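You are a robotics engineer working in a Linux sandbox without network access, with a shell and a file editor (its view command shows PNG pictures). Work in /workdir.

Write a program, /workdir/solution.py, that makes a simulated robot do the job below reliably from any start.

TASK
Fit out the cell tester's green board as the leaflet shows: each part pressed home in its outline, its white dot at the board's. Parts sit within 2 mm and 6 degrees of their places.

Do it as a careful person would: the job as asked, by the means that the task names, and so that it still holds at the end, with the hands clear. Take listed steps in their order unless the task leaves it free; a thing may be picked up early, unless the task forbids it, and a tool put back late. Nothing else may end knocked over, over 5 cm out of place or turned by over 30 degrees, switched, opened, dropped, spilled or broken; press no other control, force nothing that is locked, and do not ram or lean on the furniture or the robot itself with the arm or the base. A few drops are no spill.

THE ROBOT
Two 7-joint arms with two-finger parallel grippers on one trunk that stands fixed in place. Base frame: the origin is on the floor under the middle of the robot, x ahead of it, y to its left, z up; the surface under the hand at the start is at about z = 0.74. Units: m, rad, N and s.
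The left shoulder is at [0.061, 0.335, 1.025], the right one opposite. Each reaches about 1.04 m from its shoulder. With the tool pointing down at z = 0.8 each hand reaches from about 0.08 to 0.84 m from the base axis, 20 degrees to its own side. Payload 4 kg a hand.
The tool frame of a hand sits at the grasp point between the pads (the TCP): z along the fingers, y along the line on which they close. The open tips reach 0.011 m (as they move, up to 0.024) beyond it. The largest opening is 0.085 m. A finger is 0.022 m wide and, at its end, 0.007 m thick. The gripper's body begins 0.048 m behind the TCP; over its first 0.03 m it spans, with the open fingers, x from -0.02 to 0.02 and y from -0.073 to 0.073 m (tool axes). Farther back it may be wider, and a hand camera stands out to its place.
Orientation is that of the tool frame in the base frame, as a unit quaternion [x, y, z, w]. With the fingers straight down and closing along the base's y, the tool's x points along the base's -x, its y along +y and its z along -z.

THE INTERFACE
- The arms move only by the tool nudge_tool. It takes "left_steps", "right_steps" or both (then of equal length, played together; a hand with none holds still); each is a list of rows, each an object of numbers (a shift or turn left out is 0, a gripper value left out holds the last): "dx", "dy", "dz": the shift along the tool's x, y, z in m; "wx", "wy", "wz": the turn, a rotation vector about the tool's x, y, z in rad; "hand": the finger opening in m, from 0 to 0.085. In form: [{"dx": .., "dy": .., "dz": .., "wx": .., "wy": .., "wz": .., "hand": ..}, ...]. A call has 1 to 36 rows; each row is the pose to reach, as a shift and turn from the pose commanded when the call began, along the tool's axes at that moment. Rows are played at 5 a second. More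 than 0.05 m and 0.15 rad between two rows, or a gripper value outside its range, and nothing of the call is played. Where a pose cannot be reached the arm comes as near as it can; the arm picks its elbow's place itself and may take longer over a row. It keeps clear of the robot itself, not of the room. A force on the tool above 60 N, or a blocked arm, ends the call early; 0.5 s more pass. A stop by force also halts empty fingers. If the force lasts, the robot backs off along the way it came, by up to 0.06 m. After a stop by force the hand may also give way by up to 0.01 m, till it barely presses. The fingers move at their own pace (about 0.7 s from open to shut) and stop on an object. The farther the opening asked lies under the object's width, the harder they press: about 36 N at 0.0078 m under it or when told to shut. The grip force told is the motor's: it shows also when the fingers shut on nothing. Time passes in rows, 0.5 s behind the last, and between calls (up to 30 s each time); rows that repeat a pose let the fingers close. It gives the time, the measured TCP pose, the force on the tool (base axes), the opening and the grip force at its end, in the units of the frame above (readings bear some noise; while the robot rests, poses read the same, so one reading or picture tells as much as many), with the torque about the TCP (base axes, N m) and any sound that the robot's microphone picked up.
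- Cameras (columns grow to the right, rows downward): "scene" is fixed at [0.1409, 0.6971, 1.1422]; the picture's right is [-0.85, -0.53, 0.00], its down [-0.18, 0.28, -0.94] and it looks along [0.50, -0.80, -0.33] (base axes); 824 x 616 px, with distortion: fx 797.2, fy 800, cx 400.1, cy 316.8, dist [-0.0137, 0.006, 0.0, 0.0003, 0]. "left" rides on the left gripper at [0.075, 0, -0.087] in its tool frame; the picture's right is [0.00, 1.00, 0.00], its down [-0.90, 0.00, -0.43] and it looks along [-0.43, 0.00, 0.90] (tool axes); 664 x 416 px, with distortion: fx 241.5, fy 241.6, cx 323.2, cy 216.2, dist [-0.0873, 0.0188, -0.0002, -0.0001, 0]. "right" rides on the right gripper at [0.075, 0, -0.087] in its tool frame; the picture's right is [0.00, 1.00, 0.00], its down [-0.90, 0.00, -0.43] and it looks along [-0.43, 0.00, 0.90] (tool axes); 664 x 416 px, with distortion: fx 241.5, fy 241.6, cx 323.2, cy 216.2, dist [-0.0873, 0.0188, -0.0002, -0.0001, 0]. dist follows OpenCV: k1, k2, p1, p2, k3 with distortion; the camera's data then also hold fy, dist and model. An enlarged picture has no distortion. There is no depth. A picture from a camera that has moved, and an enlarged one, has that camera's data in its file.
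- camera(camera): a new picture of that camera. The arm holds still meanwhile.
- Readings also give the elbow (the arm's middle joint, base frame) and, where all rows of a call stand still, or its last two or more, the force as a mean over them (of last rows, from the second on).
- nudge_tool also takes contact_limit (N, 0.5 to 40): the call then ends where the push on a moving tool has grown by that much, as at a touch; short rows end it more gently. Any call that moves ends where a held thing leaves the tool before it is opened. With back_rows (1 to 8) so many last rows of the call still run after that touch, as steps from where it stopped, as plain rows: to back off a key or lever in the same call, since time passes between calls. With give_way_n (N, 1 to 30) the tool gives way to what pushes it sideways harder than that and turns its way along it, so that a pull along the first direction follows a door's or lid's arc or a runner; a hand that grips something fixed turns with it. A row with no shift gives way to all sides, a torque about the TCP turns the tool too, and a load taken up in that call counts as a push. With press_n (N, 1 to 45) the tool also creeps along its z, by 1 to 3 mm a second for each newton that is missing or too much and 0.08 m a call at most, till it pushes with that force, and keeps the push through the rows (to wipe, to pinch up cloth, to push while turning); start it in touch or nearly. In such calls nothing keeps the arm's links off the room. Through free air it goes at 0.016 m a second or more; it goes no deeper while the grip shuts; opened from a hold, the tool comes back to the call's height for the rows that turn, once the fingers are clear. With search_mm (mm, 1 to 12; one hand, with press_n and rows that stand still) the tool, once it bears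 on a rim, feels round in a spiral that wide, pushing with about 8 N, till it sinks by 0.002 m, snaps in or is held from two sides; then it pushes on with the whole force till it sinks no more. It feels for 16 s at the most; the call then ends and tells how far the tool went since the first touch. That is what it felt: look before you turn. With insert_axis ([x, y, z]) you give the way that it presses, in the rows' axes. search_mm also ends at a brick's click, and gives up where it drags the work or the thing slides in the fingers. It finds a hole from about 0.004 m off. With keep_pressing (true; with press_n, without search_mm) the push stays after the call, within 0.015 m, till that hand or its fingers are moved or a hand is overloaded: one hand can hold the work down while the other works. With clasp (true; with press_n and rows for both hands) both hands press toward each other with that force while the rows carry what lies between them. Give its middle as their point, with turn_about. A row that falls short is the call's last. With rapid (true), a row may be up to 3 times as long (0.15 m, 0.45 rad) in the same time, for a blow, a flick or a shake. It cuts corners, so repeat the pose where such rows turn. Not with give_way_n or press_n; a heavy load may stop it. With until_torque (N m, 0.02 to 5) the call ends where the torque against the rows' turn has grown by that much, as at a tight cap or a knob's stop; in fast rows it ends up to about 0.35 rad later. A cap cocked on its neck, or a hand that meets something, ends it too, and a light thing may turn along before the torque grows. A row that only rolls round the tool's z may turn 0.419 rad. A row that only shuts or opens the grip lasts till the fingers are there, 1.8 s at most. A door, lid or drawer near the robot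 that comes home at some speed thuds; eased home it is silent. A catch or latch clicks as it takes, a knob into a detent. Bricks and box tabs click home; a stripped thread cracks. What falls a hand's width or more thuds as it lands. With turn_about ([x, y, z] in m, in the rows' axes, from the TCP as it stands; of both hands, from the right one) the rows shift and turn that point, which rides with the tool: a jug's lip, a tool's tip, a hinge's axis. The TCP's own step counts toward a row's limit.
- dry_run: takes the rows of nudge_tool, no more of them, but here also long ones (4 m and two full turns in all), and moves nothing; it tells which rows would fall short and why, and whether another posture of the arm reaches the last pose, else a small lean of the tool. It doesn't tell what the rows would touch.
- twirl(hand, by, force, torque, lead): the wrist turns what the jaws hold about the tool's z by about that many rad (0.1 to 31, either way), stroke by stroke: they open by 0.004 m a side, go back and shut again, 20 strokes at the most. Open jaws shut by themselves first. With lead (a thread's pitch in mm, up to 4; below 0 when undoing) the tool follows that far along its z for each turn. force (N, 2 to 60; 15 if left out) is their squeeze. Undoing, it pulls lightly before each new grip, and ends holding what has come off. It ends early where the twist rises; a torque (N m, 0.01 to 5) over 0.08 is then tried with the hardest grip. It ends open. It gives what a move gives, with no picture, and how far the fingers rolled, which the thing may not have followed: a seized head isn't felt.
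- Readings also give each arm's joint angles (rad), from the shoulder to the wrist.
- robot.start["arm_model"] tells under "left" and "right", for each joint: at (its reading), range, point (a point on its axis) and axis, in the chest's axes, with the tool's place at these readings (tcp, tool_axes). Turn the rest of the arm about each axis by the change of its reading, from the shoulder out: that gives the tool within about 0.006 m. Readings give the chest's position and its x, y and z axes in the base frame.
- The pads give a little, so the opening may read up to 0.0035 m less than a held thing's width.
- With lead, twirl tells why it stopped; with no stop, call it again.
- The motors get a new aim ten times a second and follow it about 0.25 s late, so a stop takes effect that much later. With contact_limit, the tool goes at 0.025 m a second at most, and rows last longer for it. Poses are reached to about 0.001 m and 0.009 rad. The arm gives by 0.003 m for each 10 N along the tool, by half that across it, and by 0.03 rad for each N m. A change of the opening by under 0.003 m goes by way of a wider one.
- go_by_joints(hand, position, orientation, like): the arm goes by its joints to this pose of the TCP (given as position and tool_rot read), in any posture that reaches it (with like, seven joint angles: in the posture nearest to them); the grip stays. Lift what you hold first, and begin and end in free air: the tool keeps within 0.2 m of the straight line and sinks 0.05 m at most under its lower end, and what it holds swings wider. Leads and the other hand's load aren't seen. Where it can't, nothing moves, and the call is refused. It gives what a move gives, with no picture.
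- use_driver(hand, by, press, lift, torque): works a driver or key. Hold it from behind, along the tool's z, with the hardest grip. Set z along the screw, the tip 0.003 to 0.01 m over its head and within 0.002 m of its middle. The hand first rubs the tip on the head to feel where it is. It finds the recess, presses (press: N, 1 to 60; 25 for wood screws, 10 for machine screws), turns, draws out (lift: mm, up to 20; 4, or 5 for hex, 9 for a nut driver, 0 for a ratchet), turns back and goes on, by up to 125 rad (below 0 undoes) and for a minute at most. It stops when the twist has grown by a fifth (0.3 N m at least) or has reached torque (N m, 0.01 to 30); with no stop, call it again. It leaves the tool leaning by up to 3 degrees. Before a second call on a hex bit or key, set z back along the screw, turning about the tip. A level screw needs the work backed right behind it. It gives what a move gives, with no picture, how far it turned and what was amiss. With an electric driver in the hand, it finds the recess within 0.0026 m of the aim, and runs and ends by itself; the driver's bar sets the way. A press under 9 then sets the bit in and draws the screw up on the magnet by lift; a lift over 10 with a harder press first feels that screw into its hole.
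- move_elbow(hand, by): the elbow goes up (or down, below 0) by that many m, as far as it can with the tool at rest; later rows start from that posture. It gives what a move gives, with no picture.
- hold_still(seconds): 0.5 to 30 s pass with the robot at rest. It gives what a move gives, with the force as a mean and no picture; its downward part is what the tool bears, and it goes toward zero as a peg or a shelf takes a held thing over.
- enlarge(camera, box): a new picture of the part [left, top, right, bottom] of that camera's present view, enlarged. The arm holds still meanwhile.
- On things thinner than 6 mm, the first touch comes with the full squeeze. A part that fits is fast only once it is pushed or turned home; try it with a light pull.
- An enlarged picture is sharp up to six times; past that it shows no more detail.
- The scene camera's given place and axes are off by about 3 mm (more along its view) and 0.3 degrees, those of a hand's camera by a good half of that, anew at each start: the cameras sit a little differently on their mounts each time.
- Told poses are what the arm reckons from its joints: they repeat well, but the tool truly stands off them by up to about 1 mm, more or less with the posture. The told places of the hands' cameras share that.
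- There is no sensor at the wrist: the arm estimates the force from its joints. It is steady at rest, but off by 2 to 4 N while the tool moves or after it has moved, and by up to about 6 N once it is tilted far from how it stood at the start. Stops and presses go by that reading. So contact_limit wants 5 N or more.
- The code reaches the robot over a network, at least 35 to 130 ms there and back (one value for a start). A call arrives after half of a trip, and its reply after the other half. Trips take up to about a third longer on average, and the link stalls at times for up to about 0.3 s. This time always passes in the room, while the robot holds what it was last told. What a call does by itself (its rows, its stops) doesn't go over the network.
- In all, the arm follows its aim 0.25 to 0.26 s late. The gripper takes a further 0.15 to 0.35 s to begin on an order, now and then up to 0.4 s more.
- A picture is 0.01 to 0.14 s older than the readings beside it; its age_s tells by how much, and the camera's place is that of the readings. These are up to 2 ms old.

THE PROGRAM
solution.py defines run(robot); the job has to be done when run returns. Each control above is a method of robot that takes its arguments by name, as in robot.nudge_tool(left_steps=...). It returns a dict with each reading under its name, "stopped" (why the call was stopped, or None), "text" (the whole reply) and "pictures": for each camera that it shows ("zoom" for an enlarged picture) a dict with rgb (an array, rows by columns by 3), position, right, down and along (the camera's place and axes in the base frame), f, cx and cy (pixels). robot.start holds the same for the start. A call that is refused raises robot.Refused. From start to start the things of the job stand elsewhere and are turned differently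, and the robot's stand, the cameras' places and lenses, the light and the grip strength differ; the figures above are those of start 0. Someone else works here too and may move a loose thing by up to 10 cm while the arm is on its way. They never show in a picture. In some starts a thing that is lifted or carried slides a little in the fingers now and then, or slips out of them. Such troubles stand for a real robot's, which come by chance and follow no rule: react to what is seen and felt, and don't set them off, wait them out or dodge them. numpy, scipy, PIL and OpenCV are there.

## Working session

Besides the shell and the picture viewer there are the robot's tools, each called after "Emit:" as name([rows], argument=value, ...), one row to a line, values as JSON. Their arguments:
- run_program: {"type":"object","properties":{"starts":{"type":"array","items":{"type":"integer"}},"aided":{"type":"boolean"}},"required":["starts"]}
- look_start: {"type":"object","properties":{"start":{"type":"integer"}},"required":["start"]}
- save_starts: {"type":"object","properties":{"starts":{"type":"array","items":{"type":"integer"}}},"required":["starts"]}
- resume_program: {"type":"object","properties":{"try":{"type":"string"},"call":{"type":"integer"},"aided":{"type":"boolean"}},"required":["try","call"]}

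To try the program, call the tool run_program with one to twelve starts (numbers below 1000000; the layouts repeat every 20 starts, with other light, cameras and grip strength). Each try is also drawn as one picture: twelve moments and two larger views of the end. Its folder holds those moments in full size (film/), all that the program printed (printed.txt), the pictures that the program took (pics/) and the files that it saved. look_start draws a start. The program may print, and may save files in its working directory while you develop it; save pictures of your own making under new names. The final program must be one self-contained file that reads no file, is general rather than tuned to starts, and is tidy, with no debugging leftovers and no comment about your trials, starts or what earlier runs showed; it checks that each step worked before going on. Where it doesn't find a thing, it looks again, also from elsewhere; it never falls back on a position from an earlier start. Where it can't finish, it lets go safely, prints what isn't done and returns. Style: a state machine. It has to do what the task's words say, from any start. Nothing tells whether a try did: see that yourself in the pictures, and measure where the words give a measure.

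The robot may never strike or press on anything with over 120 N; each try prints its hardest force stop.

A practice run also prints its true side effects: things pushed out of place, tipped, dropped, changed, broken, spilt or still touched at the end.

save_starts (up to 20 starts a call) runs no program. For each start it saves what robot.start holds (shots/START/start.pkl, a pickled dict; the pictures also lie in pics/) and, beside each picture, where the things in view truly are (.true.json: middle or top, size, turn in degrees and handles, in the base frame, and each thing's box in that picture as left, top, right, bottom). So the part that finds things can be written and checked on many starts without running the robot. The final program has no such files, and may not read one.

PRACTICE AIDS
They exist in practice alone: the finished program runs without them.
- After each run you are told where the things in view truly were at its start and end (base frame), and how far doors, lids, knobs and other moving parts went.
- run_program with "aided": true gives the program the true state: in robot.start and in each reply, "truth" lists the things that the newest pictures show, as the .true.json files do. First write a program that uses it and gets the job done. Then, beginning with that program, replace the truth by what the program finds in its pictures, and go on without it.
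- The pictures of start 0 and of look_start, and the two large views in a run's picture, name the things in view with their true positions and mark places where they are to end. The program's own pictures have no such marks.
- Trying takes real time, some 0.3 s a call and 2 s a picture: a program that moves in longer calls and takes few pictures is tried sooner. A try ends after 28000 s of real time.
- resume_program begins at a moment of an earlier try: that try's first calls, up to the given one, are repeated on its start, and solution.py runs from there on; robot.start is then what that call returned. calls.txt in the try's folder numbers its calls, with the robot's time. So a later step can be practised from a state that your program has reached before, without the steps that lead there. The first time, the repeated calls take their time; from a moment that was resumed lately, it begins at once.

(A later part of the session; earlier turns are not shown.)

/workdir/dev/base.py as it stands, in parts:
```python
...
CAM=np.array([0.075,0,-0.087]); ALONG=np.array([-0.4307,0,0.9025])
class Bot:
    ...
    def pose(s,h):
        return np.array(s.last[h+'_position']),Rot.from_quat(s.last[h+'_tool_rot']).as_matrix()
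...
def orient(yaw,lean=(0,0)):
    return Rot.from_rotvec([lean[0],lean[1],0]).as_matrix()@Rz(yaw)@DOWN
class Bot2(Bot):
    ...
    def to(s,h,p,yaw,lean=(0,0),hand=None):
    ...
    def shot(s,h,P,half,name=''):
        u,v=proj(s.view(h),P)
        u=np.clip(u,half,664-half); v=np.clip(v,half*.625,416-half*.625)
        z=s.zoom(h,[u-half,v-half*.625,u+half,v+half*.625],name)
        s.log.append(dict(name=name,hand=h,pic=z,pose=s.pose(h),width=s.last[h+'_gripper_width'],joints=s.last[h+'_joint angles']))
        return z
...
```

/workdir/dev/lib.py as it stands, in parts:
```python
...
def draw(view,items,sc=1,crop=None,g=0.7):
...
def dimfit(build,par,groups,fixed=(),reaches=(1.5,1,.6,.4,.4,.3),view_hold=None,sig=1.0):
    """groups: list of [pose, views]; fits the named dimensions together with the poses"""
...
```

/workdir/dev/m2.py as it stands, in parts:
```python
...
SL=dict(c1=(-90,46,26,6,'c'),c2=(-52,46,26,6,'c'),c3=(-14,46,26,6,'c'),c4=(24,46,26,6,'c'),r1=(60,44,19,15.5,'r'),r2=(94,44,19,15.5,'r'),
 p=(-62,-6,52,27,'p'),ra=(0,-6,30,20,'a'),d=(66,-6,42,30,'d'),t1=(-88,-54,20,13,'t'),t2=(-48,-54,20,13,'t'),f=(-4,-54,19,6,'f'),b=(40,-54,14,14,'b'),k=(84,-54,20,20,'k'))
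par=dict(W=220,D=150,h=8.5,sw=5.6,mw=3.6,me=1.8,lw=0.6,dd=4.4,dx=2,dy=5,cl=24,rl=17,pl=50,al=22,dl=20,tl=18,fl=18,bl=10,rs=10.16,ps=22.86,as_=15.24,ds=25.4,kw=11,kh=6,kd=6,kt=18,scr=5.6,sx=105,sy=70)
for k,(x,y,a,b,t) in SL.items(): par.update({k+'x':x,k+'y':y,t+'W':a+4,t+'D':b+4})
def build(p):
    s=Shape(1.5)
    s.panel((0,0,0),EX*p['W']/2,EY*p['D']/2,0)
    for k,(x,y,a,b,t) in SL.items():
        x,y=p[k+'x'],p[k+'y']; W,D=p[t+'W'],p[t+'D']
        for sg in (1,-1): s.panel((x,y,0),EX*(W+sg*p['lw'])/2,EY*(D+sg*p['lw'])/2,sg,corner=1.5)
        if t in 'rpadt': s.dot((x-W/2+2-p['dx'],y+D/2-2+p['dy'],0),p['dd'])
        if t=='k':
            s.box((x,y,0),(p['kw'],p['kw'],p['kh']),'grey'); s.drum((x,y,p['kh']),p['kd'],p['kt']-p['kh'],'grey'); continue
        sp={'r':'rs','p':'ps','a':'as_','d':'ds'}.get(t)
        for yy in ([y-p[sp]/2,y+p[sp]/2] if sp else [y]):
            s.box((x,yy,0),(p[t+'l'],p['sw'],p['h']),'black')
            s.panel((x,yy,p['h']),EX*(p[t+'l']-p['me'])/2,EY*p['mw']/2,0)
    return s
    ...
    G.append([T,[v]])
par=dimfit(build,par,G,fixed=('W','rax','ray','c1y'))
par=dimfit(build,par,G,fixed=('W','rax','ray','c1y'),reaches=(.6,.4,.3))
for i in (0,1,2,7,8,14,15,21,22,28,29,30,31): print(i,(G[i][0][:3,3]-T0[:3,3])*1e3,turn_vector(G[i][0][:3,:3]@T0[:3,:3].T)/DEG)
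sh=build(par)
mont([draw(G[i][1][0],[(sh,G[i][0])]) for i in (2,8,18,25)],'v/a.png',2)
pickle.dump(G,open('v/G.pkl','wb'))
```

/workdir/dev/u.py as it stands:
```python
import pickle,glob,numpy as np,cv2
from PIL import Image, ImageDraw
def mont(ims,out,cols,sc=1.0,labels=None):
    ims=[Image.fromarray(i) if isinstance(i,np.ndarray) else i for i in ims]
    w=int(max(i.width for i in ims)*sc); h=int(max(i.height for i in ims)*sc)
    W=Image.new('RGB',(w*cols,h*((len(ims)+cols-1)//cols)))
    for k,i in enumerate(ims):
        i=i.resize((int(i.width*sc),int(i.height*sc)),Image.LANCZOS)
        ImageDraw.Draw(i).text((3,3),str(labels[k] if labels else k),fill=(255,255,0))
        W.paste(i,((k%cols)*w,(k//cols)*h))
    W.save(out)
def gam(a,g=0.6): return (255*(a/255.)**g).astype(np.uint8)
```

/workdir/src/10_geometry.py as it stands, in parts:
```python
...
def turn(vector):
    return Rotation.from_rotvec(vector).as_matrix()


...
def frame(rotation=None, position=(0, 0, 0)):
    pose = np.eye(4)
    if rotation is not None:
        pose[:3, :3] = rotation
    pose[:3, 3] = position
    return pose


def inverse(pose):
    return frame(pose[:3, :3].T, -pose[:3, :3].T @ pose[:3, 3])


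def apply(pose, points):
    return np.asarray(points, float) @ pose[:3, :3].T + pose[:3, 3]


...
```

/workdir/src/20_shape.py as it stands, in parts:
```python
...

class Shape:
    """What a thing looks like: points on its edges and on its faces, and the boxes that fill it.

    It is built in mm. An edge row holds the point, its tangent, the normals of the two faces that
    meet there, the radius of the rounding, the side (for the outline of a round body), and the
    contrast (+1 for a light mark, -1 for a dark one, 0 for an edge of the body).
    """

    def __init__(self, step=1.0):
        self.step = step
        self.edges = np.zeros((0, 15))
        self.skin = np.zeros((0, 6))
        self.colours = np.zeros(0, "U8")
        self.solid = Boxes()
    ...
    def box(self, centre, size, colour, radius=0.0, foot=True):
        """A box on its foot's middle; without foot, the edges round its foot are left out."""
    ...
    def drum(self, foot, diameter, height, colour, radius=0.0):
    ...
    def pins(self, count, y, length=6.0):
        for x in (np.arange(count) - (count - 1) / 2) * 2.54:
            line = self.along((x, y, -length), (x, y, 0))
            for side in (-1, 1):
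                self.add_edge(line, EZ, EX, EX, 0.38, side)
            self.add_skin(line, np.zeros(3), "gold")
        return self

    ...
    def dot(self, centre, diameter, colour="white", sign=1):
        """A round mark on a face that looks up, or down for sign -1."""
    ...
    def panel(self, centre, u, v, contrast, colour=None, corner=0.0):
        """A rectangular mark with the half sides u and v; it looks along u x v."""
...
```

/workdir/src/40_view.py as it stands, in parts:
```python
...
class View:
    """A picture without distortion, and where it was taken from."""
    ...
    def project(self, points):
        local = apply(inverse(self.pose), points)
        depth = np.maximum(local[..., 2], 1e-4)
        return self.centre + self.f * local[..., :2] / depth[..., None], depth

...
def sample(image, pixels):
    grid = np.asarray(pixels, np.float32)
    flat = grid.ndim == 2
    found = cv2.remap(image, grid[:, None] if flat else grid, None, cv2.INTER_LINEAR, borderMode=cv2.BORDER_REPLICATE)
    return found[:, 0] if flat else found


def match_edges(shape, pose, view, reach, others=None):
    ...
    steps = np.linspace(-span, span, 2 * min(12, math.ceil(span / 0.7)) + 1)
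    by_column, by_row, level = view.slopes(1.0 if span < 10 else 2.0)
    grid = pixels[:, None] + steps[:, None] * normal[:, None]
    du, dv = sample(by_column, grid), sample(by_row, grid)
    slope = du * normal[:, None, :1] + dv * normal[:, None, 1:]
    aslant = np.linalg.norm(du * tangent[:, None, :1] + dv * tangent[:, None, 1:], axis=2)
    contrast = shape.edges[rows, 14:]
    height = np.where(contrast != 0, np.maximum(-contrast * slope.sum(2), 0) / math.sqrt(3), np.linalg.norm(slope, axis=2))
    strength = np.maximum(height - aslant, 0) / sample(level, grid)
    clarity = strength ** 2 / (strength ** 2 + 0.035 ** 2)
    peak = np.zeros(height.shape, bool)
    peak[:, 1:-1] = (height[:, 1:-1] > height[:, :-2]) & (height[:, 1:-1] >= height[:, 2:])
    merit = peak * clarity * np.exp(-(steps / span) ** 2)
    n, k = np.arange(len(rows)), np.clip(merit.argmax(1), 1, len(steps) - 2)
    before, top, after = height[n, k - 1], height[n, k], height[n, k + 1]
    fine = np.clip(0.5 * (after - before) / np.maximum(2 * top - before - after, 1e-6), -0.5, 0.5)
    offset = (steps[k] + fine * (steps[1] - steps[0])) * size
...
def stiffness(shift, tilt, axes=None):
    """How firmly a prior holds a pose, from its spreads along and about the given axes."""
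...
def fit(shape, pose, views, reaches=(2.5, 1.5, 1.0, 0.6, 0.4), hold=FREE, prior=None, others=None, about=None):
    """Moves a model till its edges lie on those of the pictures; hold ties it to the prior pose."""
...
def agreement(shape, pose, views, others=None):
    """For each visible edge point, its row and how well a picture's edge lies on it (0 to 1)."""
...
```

View /workdir/v/a.png

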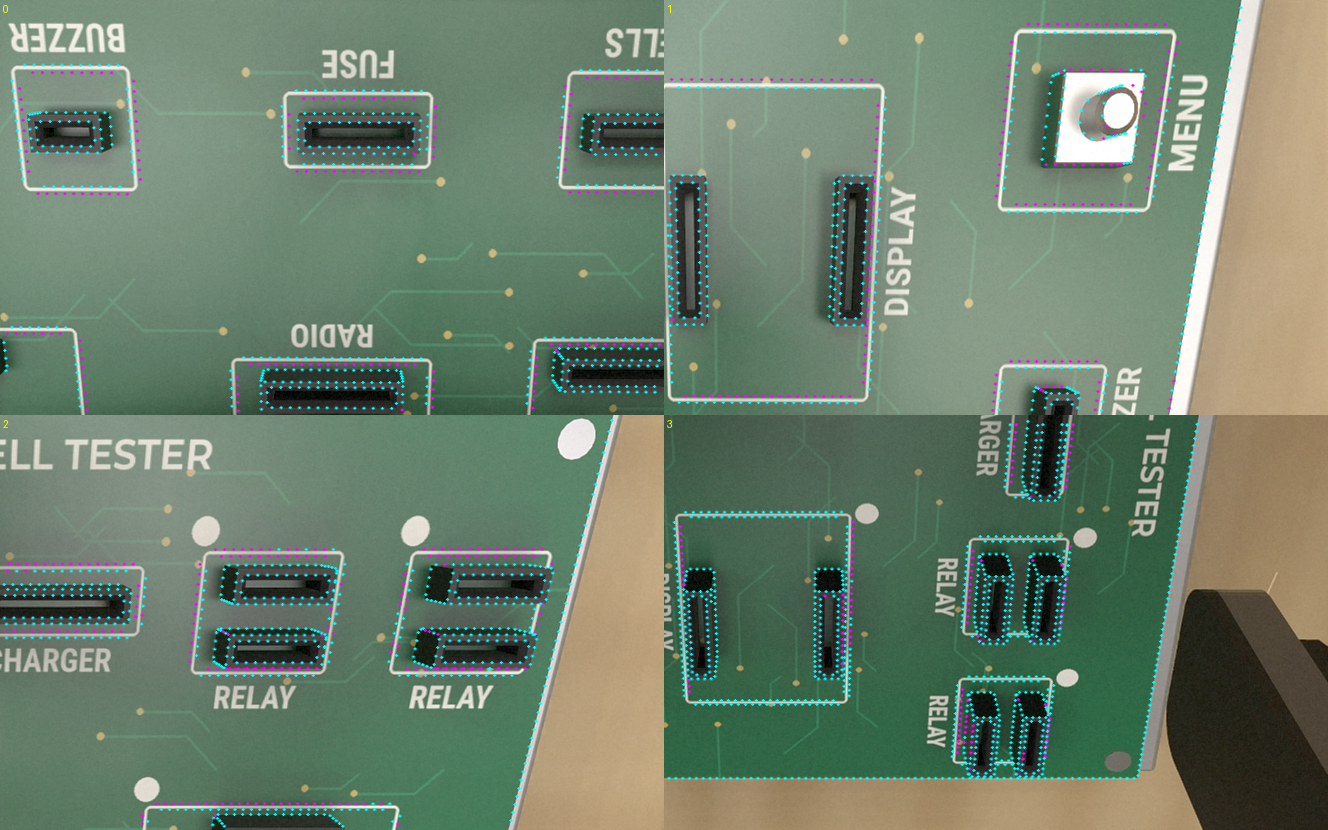

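```bash
cd /workdir; python3 - <<'E'
s=open('dev/m2.py').read()
s=s.replace("dd=4.4,dx=2,dy=5,","dd=4.4,ddx=2,ddy=5,ox=0,oy=-0.2,mg=3.7,")
s=s.replace("x,y=p[k+'x'],p[k+'y']; W,D=p[t+'W'],p[t+'D']","W,D=a+p['mg'],(7 if t in 'cf' else b)+p['mg']; x0,y0=x,y; x,y=x+p['ox'],y+p['oy']")
s=s.replace("p['dx']","p['ddx']").replace("p['dy']","p['ddy']").replace("        if t=='k':","        x,y=x0,y0\n        if t=='k':")
s=s.replace("for k,(x,y,a,b,t) in SL.items(): par.update({k+'x':x,k+'y':y,t+'W':a+4,t+'D':b+4})","par.update(h=8,sw=5.3,cl=23.3,rl=15.7,pl=48.7,al=23.3,dl=20.8,tl=18.2,fl=18.2,bl=10.6,kw=12,kh=7.5)")
s=s.replace("fixed=('W','rax','ray','c1y')","fixed=('scr','sx','sy')").replace("for i in (0,1,2,7,8,14,15,21,22,28,29,30,31)","for i in (0,7,14,21,28,29,30,31)")
s=s.replace("mont([draw(G[i][1][0],[(sh,G[i][0])]) for i in (2,8,18,25)],'v/a.png',2)","")
s+='''
# slot detail, rectified at the rim's height
ims=[]
for i,(x,y) in ((2,(-4,-54)),(19,(-14,46)),(8,(84,-54)),(15,(84,-54))):
    v=G[i][1][0]; X,Y=np.meshgrid(np.arange(-14,14,.04),np.arange(8,-8,-.04))
    P=apply(G[i][0],np.stack([X+x,Y+y,0*X+(8 if x<80 else 18)],-1)*MM)
    im=gam(sample(v.rgb,v.project(P)[0]),0.5)
    for t in range(-14,15): cv2.line(im,(350+t*25,0),(350+t*25,8+8*(t%5==0)),(255,0,0))
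    for t in range(-8,9): cv2.line(im,(0,200+t*25),(8+8*(t%5==0),200+t*25),(255,0,0))
    ims.append(im)
mont(ims,'v/a.png',2,0.8)
'''
open('dev/m2.py','w').write(s)
E
python3 dev/m2.py
cat > dev/m3.py <<'E'
from lib import *
L=pickle.load(open('runs/005_start9/log.pkl','rb'))
G=pickle.load(open('v/G.pkl','rb'))
# hand-eye from the board views
from scipy.optimize import least_squares
M={}
for h,ix in (('left',(0,7,14,21)),('right',(28,29,30,31))):
    pts=np.array([[x,y,0] for x in (-.08,.08) for y in (-.05,.05)])
    def res(x):
        m=frame(turn(x[3:6]),x[:3]); B=frame(turn(EZ*(x[6]-math.pi/2)),(0.6+x[7],0.03+x[8],0.7616))
        r=[apply(G[i][1][0].pose@m@inverse(G[i][1][0].pose)@G[i][0],pts)-apply(B,pts) for i in ix]
        return np.concatenate([np.ravel(r)/2e-4,x[:3]/2e-3,x[3:6]/0.004])
    s=least_squares(res,np.zeros(9)); M[h]=frame(turn(s.x[3:6]),s.x[:3]); print(h,s.x*1e3,np.abs(s.fun).max())
pickle.dump(M,open('v/M.pkl','wb'))
ims=[]
for i,zt in ((48,11.1),(51,21.5),(70,10.1),(74,10.1)):
    e=L[i]; t=e['truth']; v=View(e['pic'],M[e['hand']])
    T=frame(turn(EZ*t['yaw']*DEG),(*t['centre'][:2],t['foot_top_z'][0]+zt*MM-(i==48)*MM))
    X,Y=np.meshgrid(np.arange(-29,29,.08),np.arange(17,-17,-.08))
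    im=gam(sample(v.rgb,v.project(apply(T,np.stack([X,Y,0*X],-1)*MM))[0]),0.6)
    for t in range(-28,29): cv2.line(im,(int(362.5+t*12.5),0),(int(362.5+t*12.5),8+8*(t%5==0)+8*(t==0)),(255,0,0))
    for t in range(-16,17): cv2.line(im,(0,int(212.5+t*12.5)),(8+8*(t%5==0)+8*(t==0),int(212.5+t*12.5)),(255,0,0))
    ims.append(im)
mont(ims,'v/b.png',2)
E
python3 dev/m3.py
```

```text
W=219.39 D=149.77 h=7.95 sw=5.27 mw=3.42 me=1.99 lw=1.04 dd=4.48 ddx=2.25 ddy=5.29 ox=0.04 oy=-0.07 mg=3.61 cl=23.33 rl=15.70 pl=48.71 al=23.35 dl=20.78 tl=18.23 fl=18.27 bl=10.66 rs=10.02 ps=22.88 as_=15.24 ds=25.42 kw=11.70 kh=7.74 kd=5.87 kt=18.20?  rms 0.086
W=219.35 D=149.75 h=7.93 sw=5.27 mw=3.42 me=1.99 lw=1.08 dd=4.48 ddx=2.25 ddy=5.30 ox=0.04 oy=-0.08 mg=3.60 cl=23.33 rl=15.70 pl=48.71 al=23.35 dl=20.79 tl=18.22 fl=18.27 bl=10.66 rs=10.02 ps=22.88 as_=15.24 ds=25.41 kw=11.69 kh=7.72 kd=5.86 kt=18.18?  rms 0.086
0 [ 1.12 -2.11  1.38] [ 0.28  0.05 -0.13]
7 [ 1.92 -0.57  1.57] [ 0.06  0.17 -0.17]
14 [ 0.47 -0.26  1.62] [-0.16 -0.05 -0.16]
21 [ 0.   -1.62  1.42] [-0.02 -0.17 -0.2 ]
28 [-2.12 -0.73  2.8 ] [ 0.17  0.23 -0.04]
29 [0.22 1.81 2.98] [ 0.14  0.09 -0.04]
30 [ 2.42 -0.59  3.02] [ 0.13 -0.06 -0.02]
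31 [ 0.49 -2.82  2.92] [0.   0.05 0.01]
left [ 1.55 -0.5   0.18  0.29 -2.91 -1.87 -2.45  0.88 -1.14] 1.449681279021009
right [ 0.11  0.99  2.6  -1.53  0.02 -0.39 -0.02  0.25 -0.58] 2.35332318382131
```

View /workdir/v/a.png

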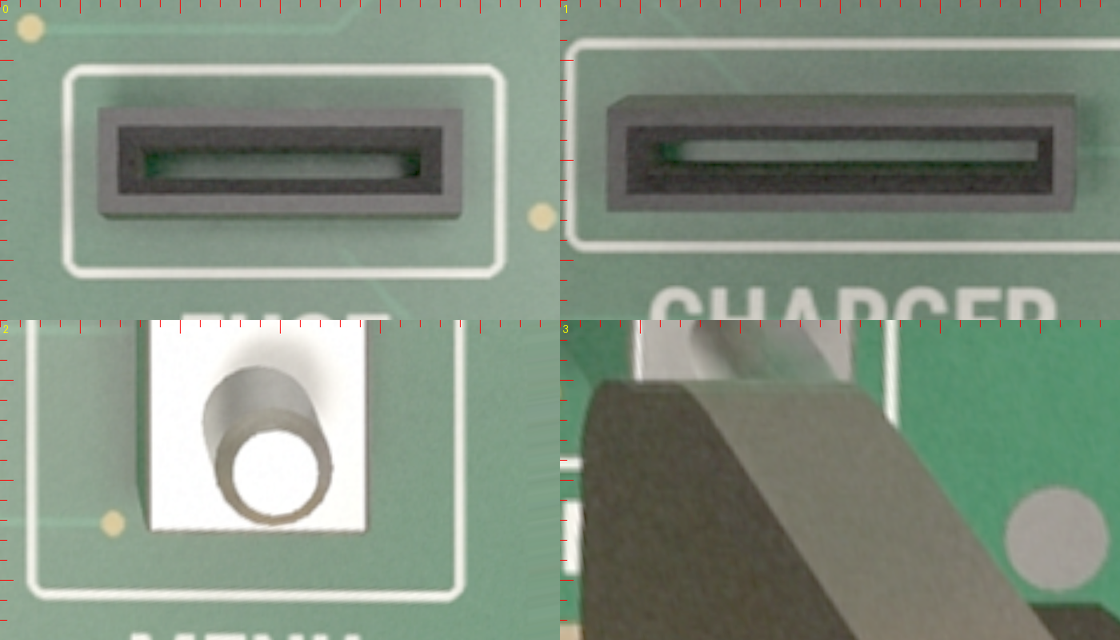

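View /workdir/v/b.png

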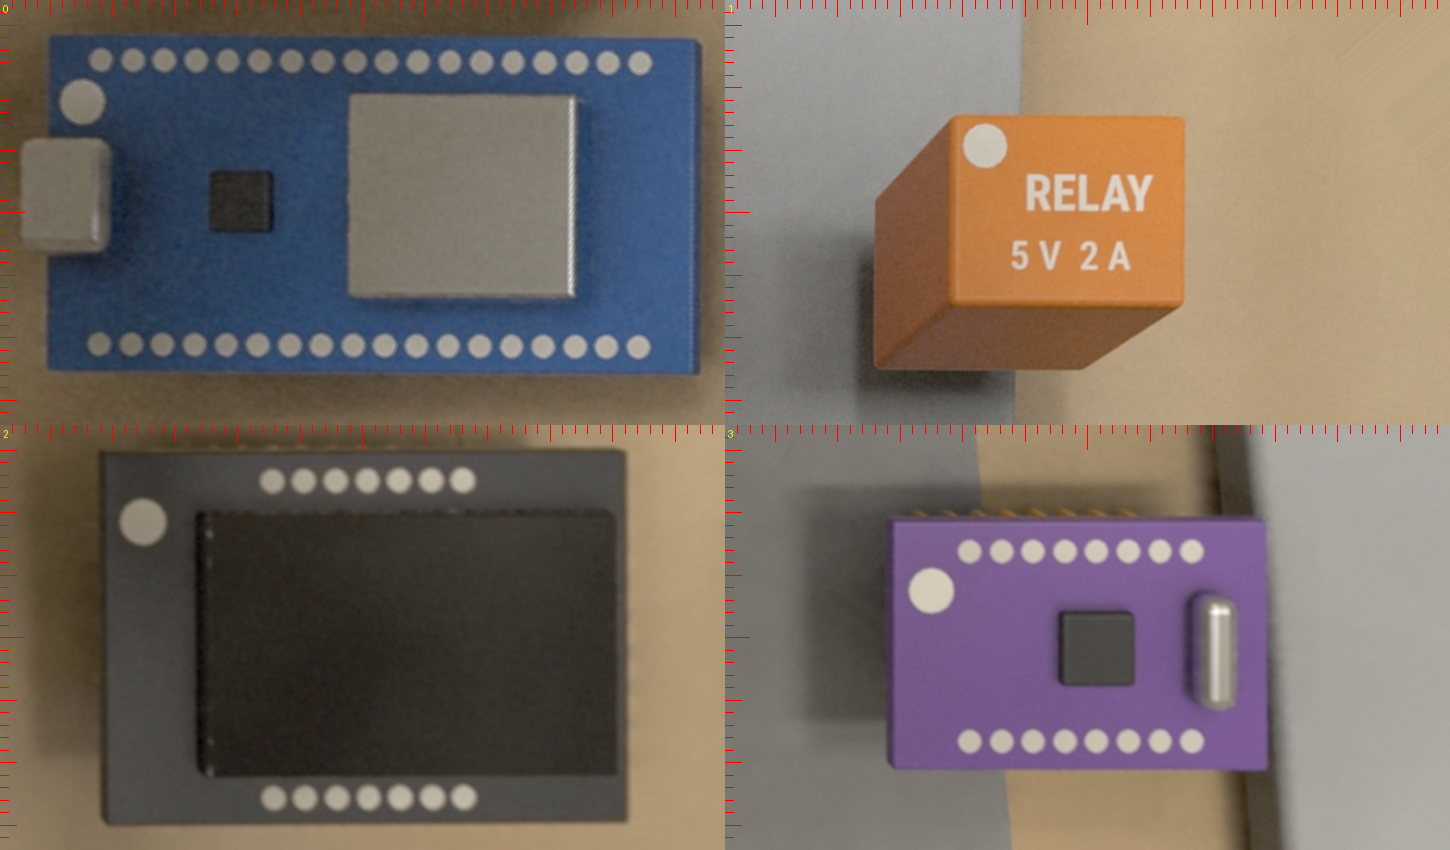

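```bash
cd /workdir; python3 - <<'E'
s=open('src/40_view.py').read()
s=s.replace("""    strength = np.maximum""","""    line = contrast[:, 0] == LINE
    height[line] = np.maximum(-np.gradient(slope[line].sum(2), steps, axis=1), 0)
    strength = np.maximum""")
open('src/40_view.py','w').write(s)
s=open('src/20_shape.py').read()
s=s.replace("class Shape:","LINE = 2\n\n\nclass Shape:").replace("-1 for a dark one, 0 for an edge of the body).","-1 for a dark one, LINE for a thin light line, 0 for an edge).")
open('src/20_shape.py','w').write(s)
E
cat > dev/m4.py <<'E'
from lib import *
L=pickle.load(open('runs/005_start9/log.pkl','rb')); M=pickle.load(open('v/M.pkl','rb'))
def module(p,size,col,n,sp):
    s=Shape(1.0); z=p['hd']; top=z+p['t']
    s.box((0,0,z),(*size,p['t']),col)
    for y in (-sp/2,sp/2):
        s.box((0,y,0),(n*2.54,2.5,z),'black'); s.pins(n,y)
        for x in (np.arange(n)-(n-1)/2)*2.54: s.dot((x,y,top),p['pd'])
    s.dot((p['dx'],p['dy'],top),p['dd'])
    return s,top
def cpu(p):
    s,top=module(p,(52,27),'blue',18,22.86)
    s.box((p['sx'],p['sy'],top),(p['sw'],p['sd'],p['sh']),'metal',0.3,False); s.box((p['ux'],0,top),(p['uw'],p['ud'],p['uh']),'metal',p['ur'],False); s.box((p['cx'],0,top),(p['cw'],p['cw'],p['ch']),'black',0.2,False); return s
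def radio(p):
    s,top=module(p,(30,20),'purple',8,15.24)
    s.box((p['ux'],0,top),(p['uw'],p['ud'],p['uh']),'metal',0.95,False); s.box((p['cx'],0,top),(p['cw'],p['cw'],p['ch']),'black',0.2,False); return s
def disp(p):
    s,top=module(p,(42,30),'black',7,25.4)
    s.box((p['sx'],0,top),(p['sw'],p['sd'],p['sh']),'black',0.3,False); return s
def relay(p):
    s=Shape(1.0).box((0,0,0),(19,p['D'],p['H']),'orange',p['r']).pins(5,5).pins(5,-5).dot((p['dx'],p['dy'],p['H']),p['dd']); return s
def plug(p):
    s=Shape(1.0).box((0,0,0),(p['W'],p['D'],p['H']),'green',p['r']).pins(6,p['py'],p['pl']).dot((p['dx'],p['dy'],p['H']),p['dd'])
    for k in (-1,0,1):
        s.panel((k*p['hp'],-p['D']/2,p['hz']),EX*p['hw']/2,EZ*p['hh']/2,-1,'black'); s.dot((k*p['hp']+p['sx'],p['sy'],p['H']),p['sd'],'metal')
    return s
def fuse(p):
    return Shape(1.0).box((0,0,0),(p['W'],p['D'],p['H']),'yellow',p['r']).box((0,0,p['z']),(p['W2'],p['D2'],p['H2']),'yellow',p['r2']).pins(6,0,p['pl'])
def card(p):
    s=Shape(1.0).box((0,0,p['z']),(26,p['t'],p['H']),'red',0.2).box((0,0,0),(20.3,p['ht'],p['z']),'black').pins(8,0)
    for c,col in (('a','black'),('b','brown')): s.box((p[c+'x'],-p['t']/2-p[c+'t']/2,p[c+'z']),(p[c+'w'],p[c+'t'],p[c+'h']),col,0.3)
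    return s
def buz(p): return Shape(1.0).drum((0,0,0),p['D'],p['H'],'black',p['r']).dot((0,0,p['H']),p['dd'],'metal')
def knob(p): return Shape(1.0).drum((0,0,0),p['D'],p['H'],'grey',p['r'])
def start(e,cz,roll=0):
    t=e['truth']; R=turn(EZ*t['yaw']*DEG)@turn(EX*roll*DEG)
    return frame(R,np.array(t['centre'])-R@EZ*cz*MM)
m=dict(hd=2.5,t=1.6,pd=1.8,dd=3.6)
jobs=[(cpu,dict(m,dx=-23.3,dy=8.3,sx=7,sy=.5,sw=18,sd=16,sh=3,ux=-23.5,uw=7,ud=9,uh=3,ur=1,cx=-10.5,cw=5,ch=1),[(48,2,0)],.5),
(radio,dict(m,dx=-11.8,dy=4.2,ux=10,uw=3.5,ud=9,uh=2,cx=1,cw=6,ch=1),[(74,4,0)],0),
(disp,dict(m,dx=-17.8,dy=9.3,sx=3,sw=33,sd=21,sh=2),[(70,4,0)],0),
(relay,dict(D=15.5,H=15.5,r=.6,dx=-6.7,dy=5.2,dd=3.5),[(50,4,0),(78,4,0)],4.75),
(plug,dict(W=20,D=13,H=14,r=.7,py=0,pl=6,dx=-7.8,dy=4.3,dd=3.2,hp=5,hz=5,hw=3.4,hh=3.6,sx=0,sy=0,sd=3.4),[(58,4,-90),(82,2,-90)],4),
(fuse,dict(W=18,D=5,H=11,r=.6,z=10.5,W2=19,D2=6,H2=2.5,r2=.6,pl=6),[(62,4,86)],3.5),
(card,dict(z=2.5,t=1.6,H=19.5,ht=2.5,ax=5,az=11,aw=7,ah=5,at=1.2,bx=-7,bz=12,bw=5,bh=5,bt=1.6),[(54,4,0)],8),
(buz,dict(D=14,H=10,r=.5,dd=2.4),[(66,4,0)],2),(knob,dict(D=20,H=16,r=.2),[(84,4,0)],8)]
ims=[]
for build,par,grp,cz in jobs:
    if len(sys.argv)>1 and build.__name__ not in sys.argv: continue
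    sh=build(par); G=[]
    for i0,n,roll in grp:
        vs=[View(L[i]['pic'],M[L[i]['hand']]) for i in range(i0,i0+n)]
        c=[fit(sh,start(L[i0],cz,r),vs,(3,3,2,2,1.5,1,.6)) for r in {roll,-roll}]
        T=max(c,key=lambda T:agreement(sh,T,vs)[1].sum())
        print(build.__name__,T[:3,3]*1e3,'up',T[2,:3],L[i0]['truth']['foot_top_z'])
        G+=[[T,[v],stiffness(0.0004,0.004),T] for v in vs]
    par=dimfit(build,par,G,reaches=(1.5,1.2,1,.8,.6,.5,.4,.4,.3))
    sh=build(par); ims+=[draw(g[1][0],[(sh,g[0])],1,(400,380)) for g in G[:2]]
mont(ims,'v/a.png',6,0.8)
E
python3 dev/m4.py
```

```text
cpu [703.51 258.13 746.07] up [-0.   -0.01  1.  ] [0.74, 0.753]
hd=2.80? t=0.26 pd=1.76 dd=3.55? dx=-23.04 dy=8.12 sx=7.94 sy=-0.08 sw=19.43? sd=15.73? sh=3.56? ux=-22.87 uw=6.30? ud=9.00? uh=2.46? ur=0.20? cx=-10.01 cw=5.23 ch=0.41?  rms 0.056
radio [ 599.49 -368.42  745.82] up [-0.   -0.02  1.  ] [0.74, 0.752]
hd=3.78? t=-0.02 pd=1.79 dd=3.56 dx=-12.06 dy=4.50 ux=9.96 uw=3.16? ud=9.06? uh=0.96? cx=0.99 cw=5.77 ch=1.07  rms 0.05
disp [ 424.87 -133.17  745.84] up [0.01 0.   1.  ] [0.74, 0.752]
hd=2.65? t=1.31 pd=1.81 dd=3.62? dx=-18.06 dy=9.57 sx=2.94 sw=33.72 sd=20.98 sh=1.81  rms 0.069
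relay [469.02 249.35 751.6 ] up [-0.   -0.01  1.  ] [0.746, 0.767]
relay [ 536.49 -339.74  751.84] up [0. 0. 1.] [0.746, 0.767]
D=15.59 H=15.53 r=0.76 dx=-6.88 dy=4.97 dd=3.51  rms 0.05
plug [444.43 307.21 746.31] up [-0.01 -1.   -0.01] [0.74, 0.753]
plug [ 697.7  -227.06  746.36] up [ 0.01 -1.   -0.03] [0.74, 0.753]
W=19.99 D=13.08? H=14.01 r=0.89? py=-0.05 pl=6.00? dx=-7.32? dy=4.19? dd=3.55? hp=5.00 hz=5.91 hw=3.31 hh=4.11 sx=0.06 sy=-0.90? sd=3.73  rms 0.051
fuse [468.67 194.49 747.88] up [-0.    1.    0.05] [0.745, 0.752]
W=18.94? D=4.16? H=10.08? r=0.29? z=9.98? W2=18.88? D2=6.12? H2=2.94? r2=0.43? pl=6.00?  rms 0.053
card [561.49 363.05 754.64] up [-0.  0.  1.] [0.749, 0.777]
z=4.76? t=1.52 H=19.12? ht=1.68 ax=5.01 az=11.29? aw=6.63? ah=6.88? at=1.28? bx=-6.90 bz=13.94? bw=4.95? bh=6.23? bt=1.19  rms 0.064
buz [641.43 454.28 745.46] up [ 0.02 -0.    1.  ] [0.74, 0.756]
D=13.97 H=9.54? r=0.05? dd=2.50?  rms 0.053
knob [453.27  -7.64 739.13] up [ 0.01 -0.01  1.  ] [0.74, 0.756]
D=19.55 H=15.30? r=-0.23?  rms 0.083
```

View /workdir/v/a.png

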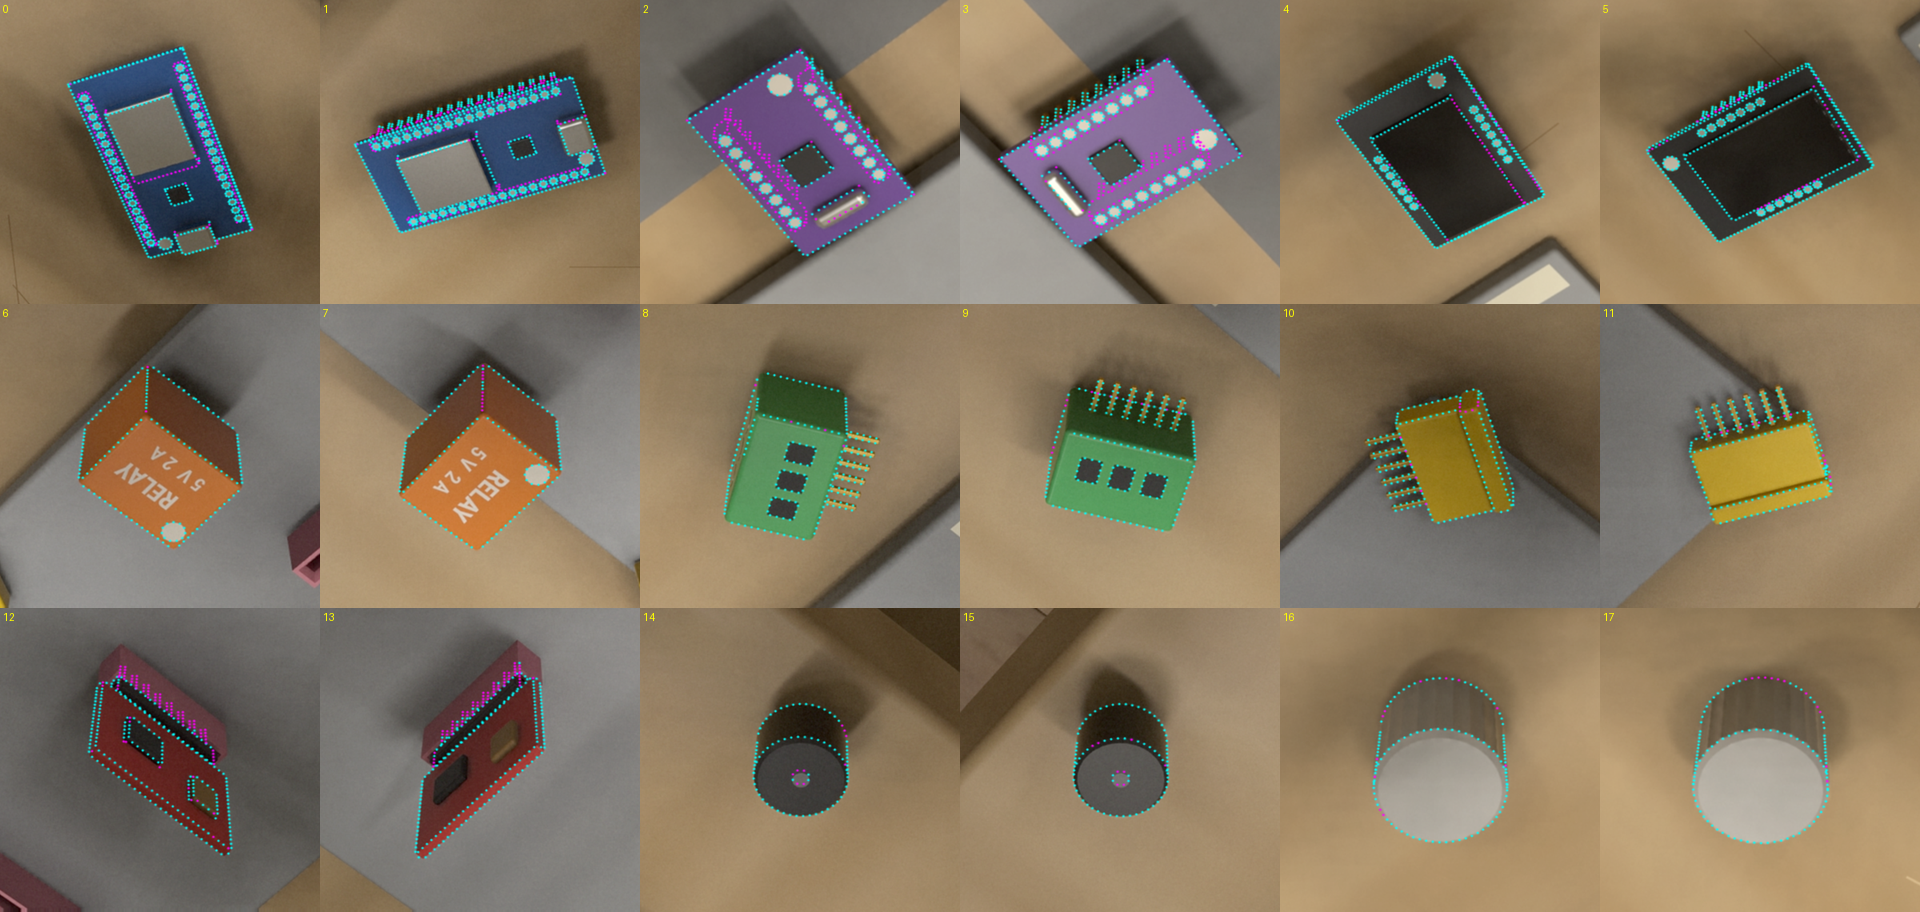

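```bash
cd /workdir; cat > dev/e4.py <<'E'
def run(robot):
    b=Bot2(robot); rad=math.radians
    truth=robot.start['truth']
    def low(h,P,yaw,th,d,half,name,t=None):
        y=rad(yaw); lean=-rad(th)*np.array([-math.sin(y),math.cos(y)]); R=orient(y,lean)
        b.to(h,P-d*(R@ALONG)-R@CAM,y,lean)
        b.shot(h,P,half,name); b.log[-1]['truth']=t
    b.to('right',[0.40,-0.35,1.0],0)
    for h,sg in (('left',1),('right',-1)):
        for t in truth:
            if (t['centre'][1]>0)!=(h=='left'): continue
            P=np.array(t['centre'])
            if 'module board' in t['name']:
                for yaw in (30,90): low(h,P,yaw*sg,0,0.24,150,t['name'],t)
                continue
            if t['name']=='charger card' and t['centre'][1]<0.3 or t['name']=='terminal plug' or 'green' in t['name']: continue
            for yaw in (20,80) if P[0]>0.5 else (70,130):
                low(h,P,yaw*sg,38,0.19,56,t['name'],t)
        if h=='left':
            low(h,np.array([0.546,-0.054,0.77]),30,38,0.2,56,'shaft')
            b.to('left',[0.40,0.35,1.0],0)
    pickle.dump(b.log,open('log.pkl','wb'))
E
cat dev/base.py dev/e4.py > solution.py
cat > dev/m5.py <<'E'
from lib import *
L=pickle.load(open('runs/005_start9/log.pkl','rb')); M=pickle.load(open('v/M.pkl','rb'))
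ims=[]
for i in (28,29,31,33,35,40,41,43,45,47):
    e=L[i]; v=View(e['pic'],M[e['hand']]); T=frame(e['pose'][1],e['pose'][0])
    w=e['width']*500
    Y,Z=np.meshgrid(np.arange(-12,18,.1),np.arange(30,-22,-.1))
    for sg in (1,-1):
        im=gam(sample(v.rgb,v.project(apply(T,np.stack([0*Y+11,sg*(w+Y),Z],-1)*MM))[0]),0.5)
        for t in range(-12,18): cv2.line(im,((t+12)*10,0),((t+12)*10,6+8*(t%5==0)+500*(t==0)),(255,0,0))
        for t in range(-22,30): cv2.line(im,(0,(30-t)*10),(6+8*(t%5==0)+20*(t==0),(30-t)*10),(255,0,0))
        if i in (28,31,33,45): ims.append(im)
mont(ims,'v/a.png',8,0.75)
E
python3 dev/m5.py
```

```text
(no output)
```

Emit:
run_program(starts=[9], aided=true)

```text
start 9: the program ran to its end; ended at 84 s after 44 calls; force stops 0; side effects: none; picture: runs/007_start9/film.png
truly, at the start (base frame, m): processor module middle [0.703, 0.259, 0.747], turned -120.0 degrees; relay middle [0.468, 0.25, 0.757], turned 179.0 degrees; charger card middle [0.614, 0.224, 0.763], turned -92.0 degrees; charger card middle [0.561, 0.364, 0.763], turned -92.0 degrees; terminal plug middle [0.44, 0.307, 0.746], turned 115.0 degrees; fuse middle [0.465, 0.198, 0.748], turned -123.0 degrees; buzzer middle [0.641, 0.455, 0.748], turned 53.0 degrees; display module middle [0.424, -0.133, 0.746], turned -9.0 degrees; radio module middle [0.599, -0.368, 0.746], turned 85.0 degrees; relay middle [0.536, -0.339, 0.757], turned 91.0 degrees; charger card middle [0.56, -0.174, 0.763], turned -90.0 degrees; charger card middle [0.56, -0.248, 0.763], turned -90.0 degrees; terminal plug middle [0.694, -0.229, 0.746], turned 129.0 degrees; knurled knob middle [0.453, -0.007, 0.748], turned 39.0 degrees; second module board middle [0.56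, -0.24, 0.747], turned -90.0 degrees; green main board middle [0.6, 0.03, 0.759], turned -90.0 degrees
truly, at the end (base frame, m): processor module middle [0.703, 0.259, 0.747], turned -120.0 degrees; relay middle [0.468, 0.25, 0.757], turned 179.0 degrees; charger card middle [0.614, 0.224, 0.763], turned -92.0 degrees; charger card middle [0.561, 0.364, 0.763], turned -92.0 degrees; terminal plug middle [0.44, 0.307, 0.746], turned 115.0 degrees; fuse middle [0.465, 0.198, 0.748], turned -123.0 degrees; buzzer middle [0.641, 0.455, 0.748], turned 53.0 degrees; display module middle [0.424, -0.133, 0.746], turned -9.0 degrees; radio module middle [0.599, -0.368, 0.746], turned 85.0 degrees; relay middle [0.536, -0.339, 0.757], turned 91.0 degrees; charger card middle [0.56, -0.174, 0.763], turned -90.0 degrees; charger card middle [0.56, -0.248, 0.763], turned -90.0 degrees; terminal plug middle [0.694, -0.229, 0.746], turned 129.0 degrees; knurled knob middle [0.453, -0.007, 0.748], turned 39.0 degrees; second module board middle [0.56, -0.24, 0.747], turned -90.0 degrees; green main board middle [0.6, 0.03, 0.759], turned -90.0 degrees
  NOTE ['right hand out of reach, approached as far as the arm can: row 12 (row 12: joint 6 at its end (1 is at the shoulder); short by 0.003 m and 0.035 rad)']
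```

```bash
cd /workdir; python3 - <<'E'
import sys; sys.path.insert(0,'dev')
from u import *
L=pickle.load(open('runs/007_start9/log.pkl','rb'))
print([(i,e['name']) for i,e in enumerate(L)])
ix=[i for i,e in enumerate(L) if e['name'] in ('processor module','buzzer','shaft','display module','radio module','knurled knob','charger card')]
mont([gam(L[i]['pic']['rgb'])[80:330,130:530] for i in ix],'v/b.png',5,0.95,ix)
E
```

```text
[(0, 'processor module'), (1, 'processor module'), (2, 'relay'), (3, 'relay'), (4, 'charger card'), (5, 'charger card'), (6, 'fuse'), (7, 'fuse'), (8, 'buzzer'), (9, 'buzzer'), (10, 'shaft'), (11, 'display module'), (12, 'display module'), (13, 'radio module'), (14, 'radio module'), (15, 'relay'), (16, 'relay'), (17, 'knurled knob'), (18, 'knurled knob'), (19, 'second module board'), (20, 'second module board')]
```

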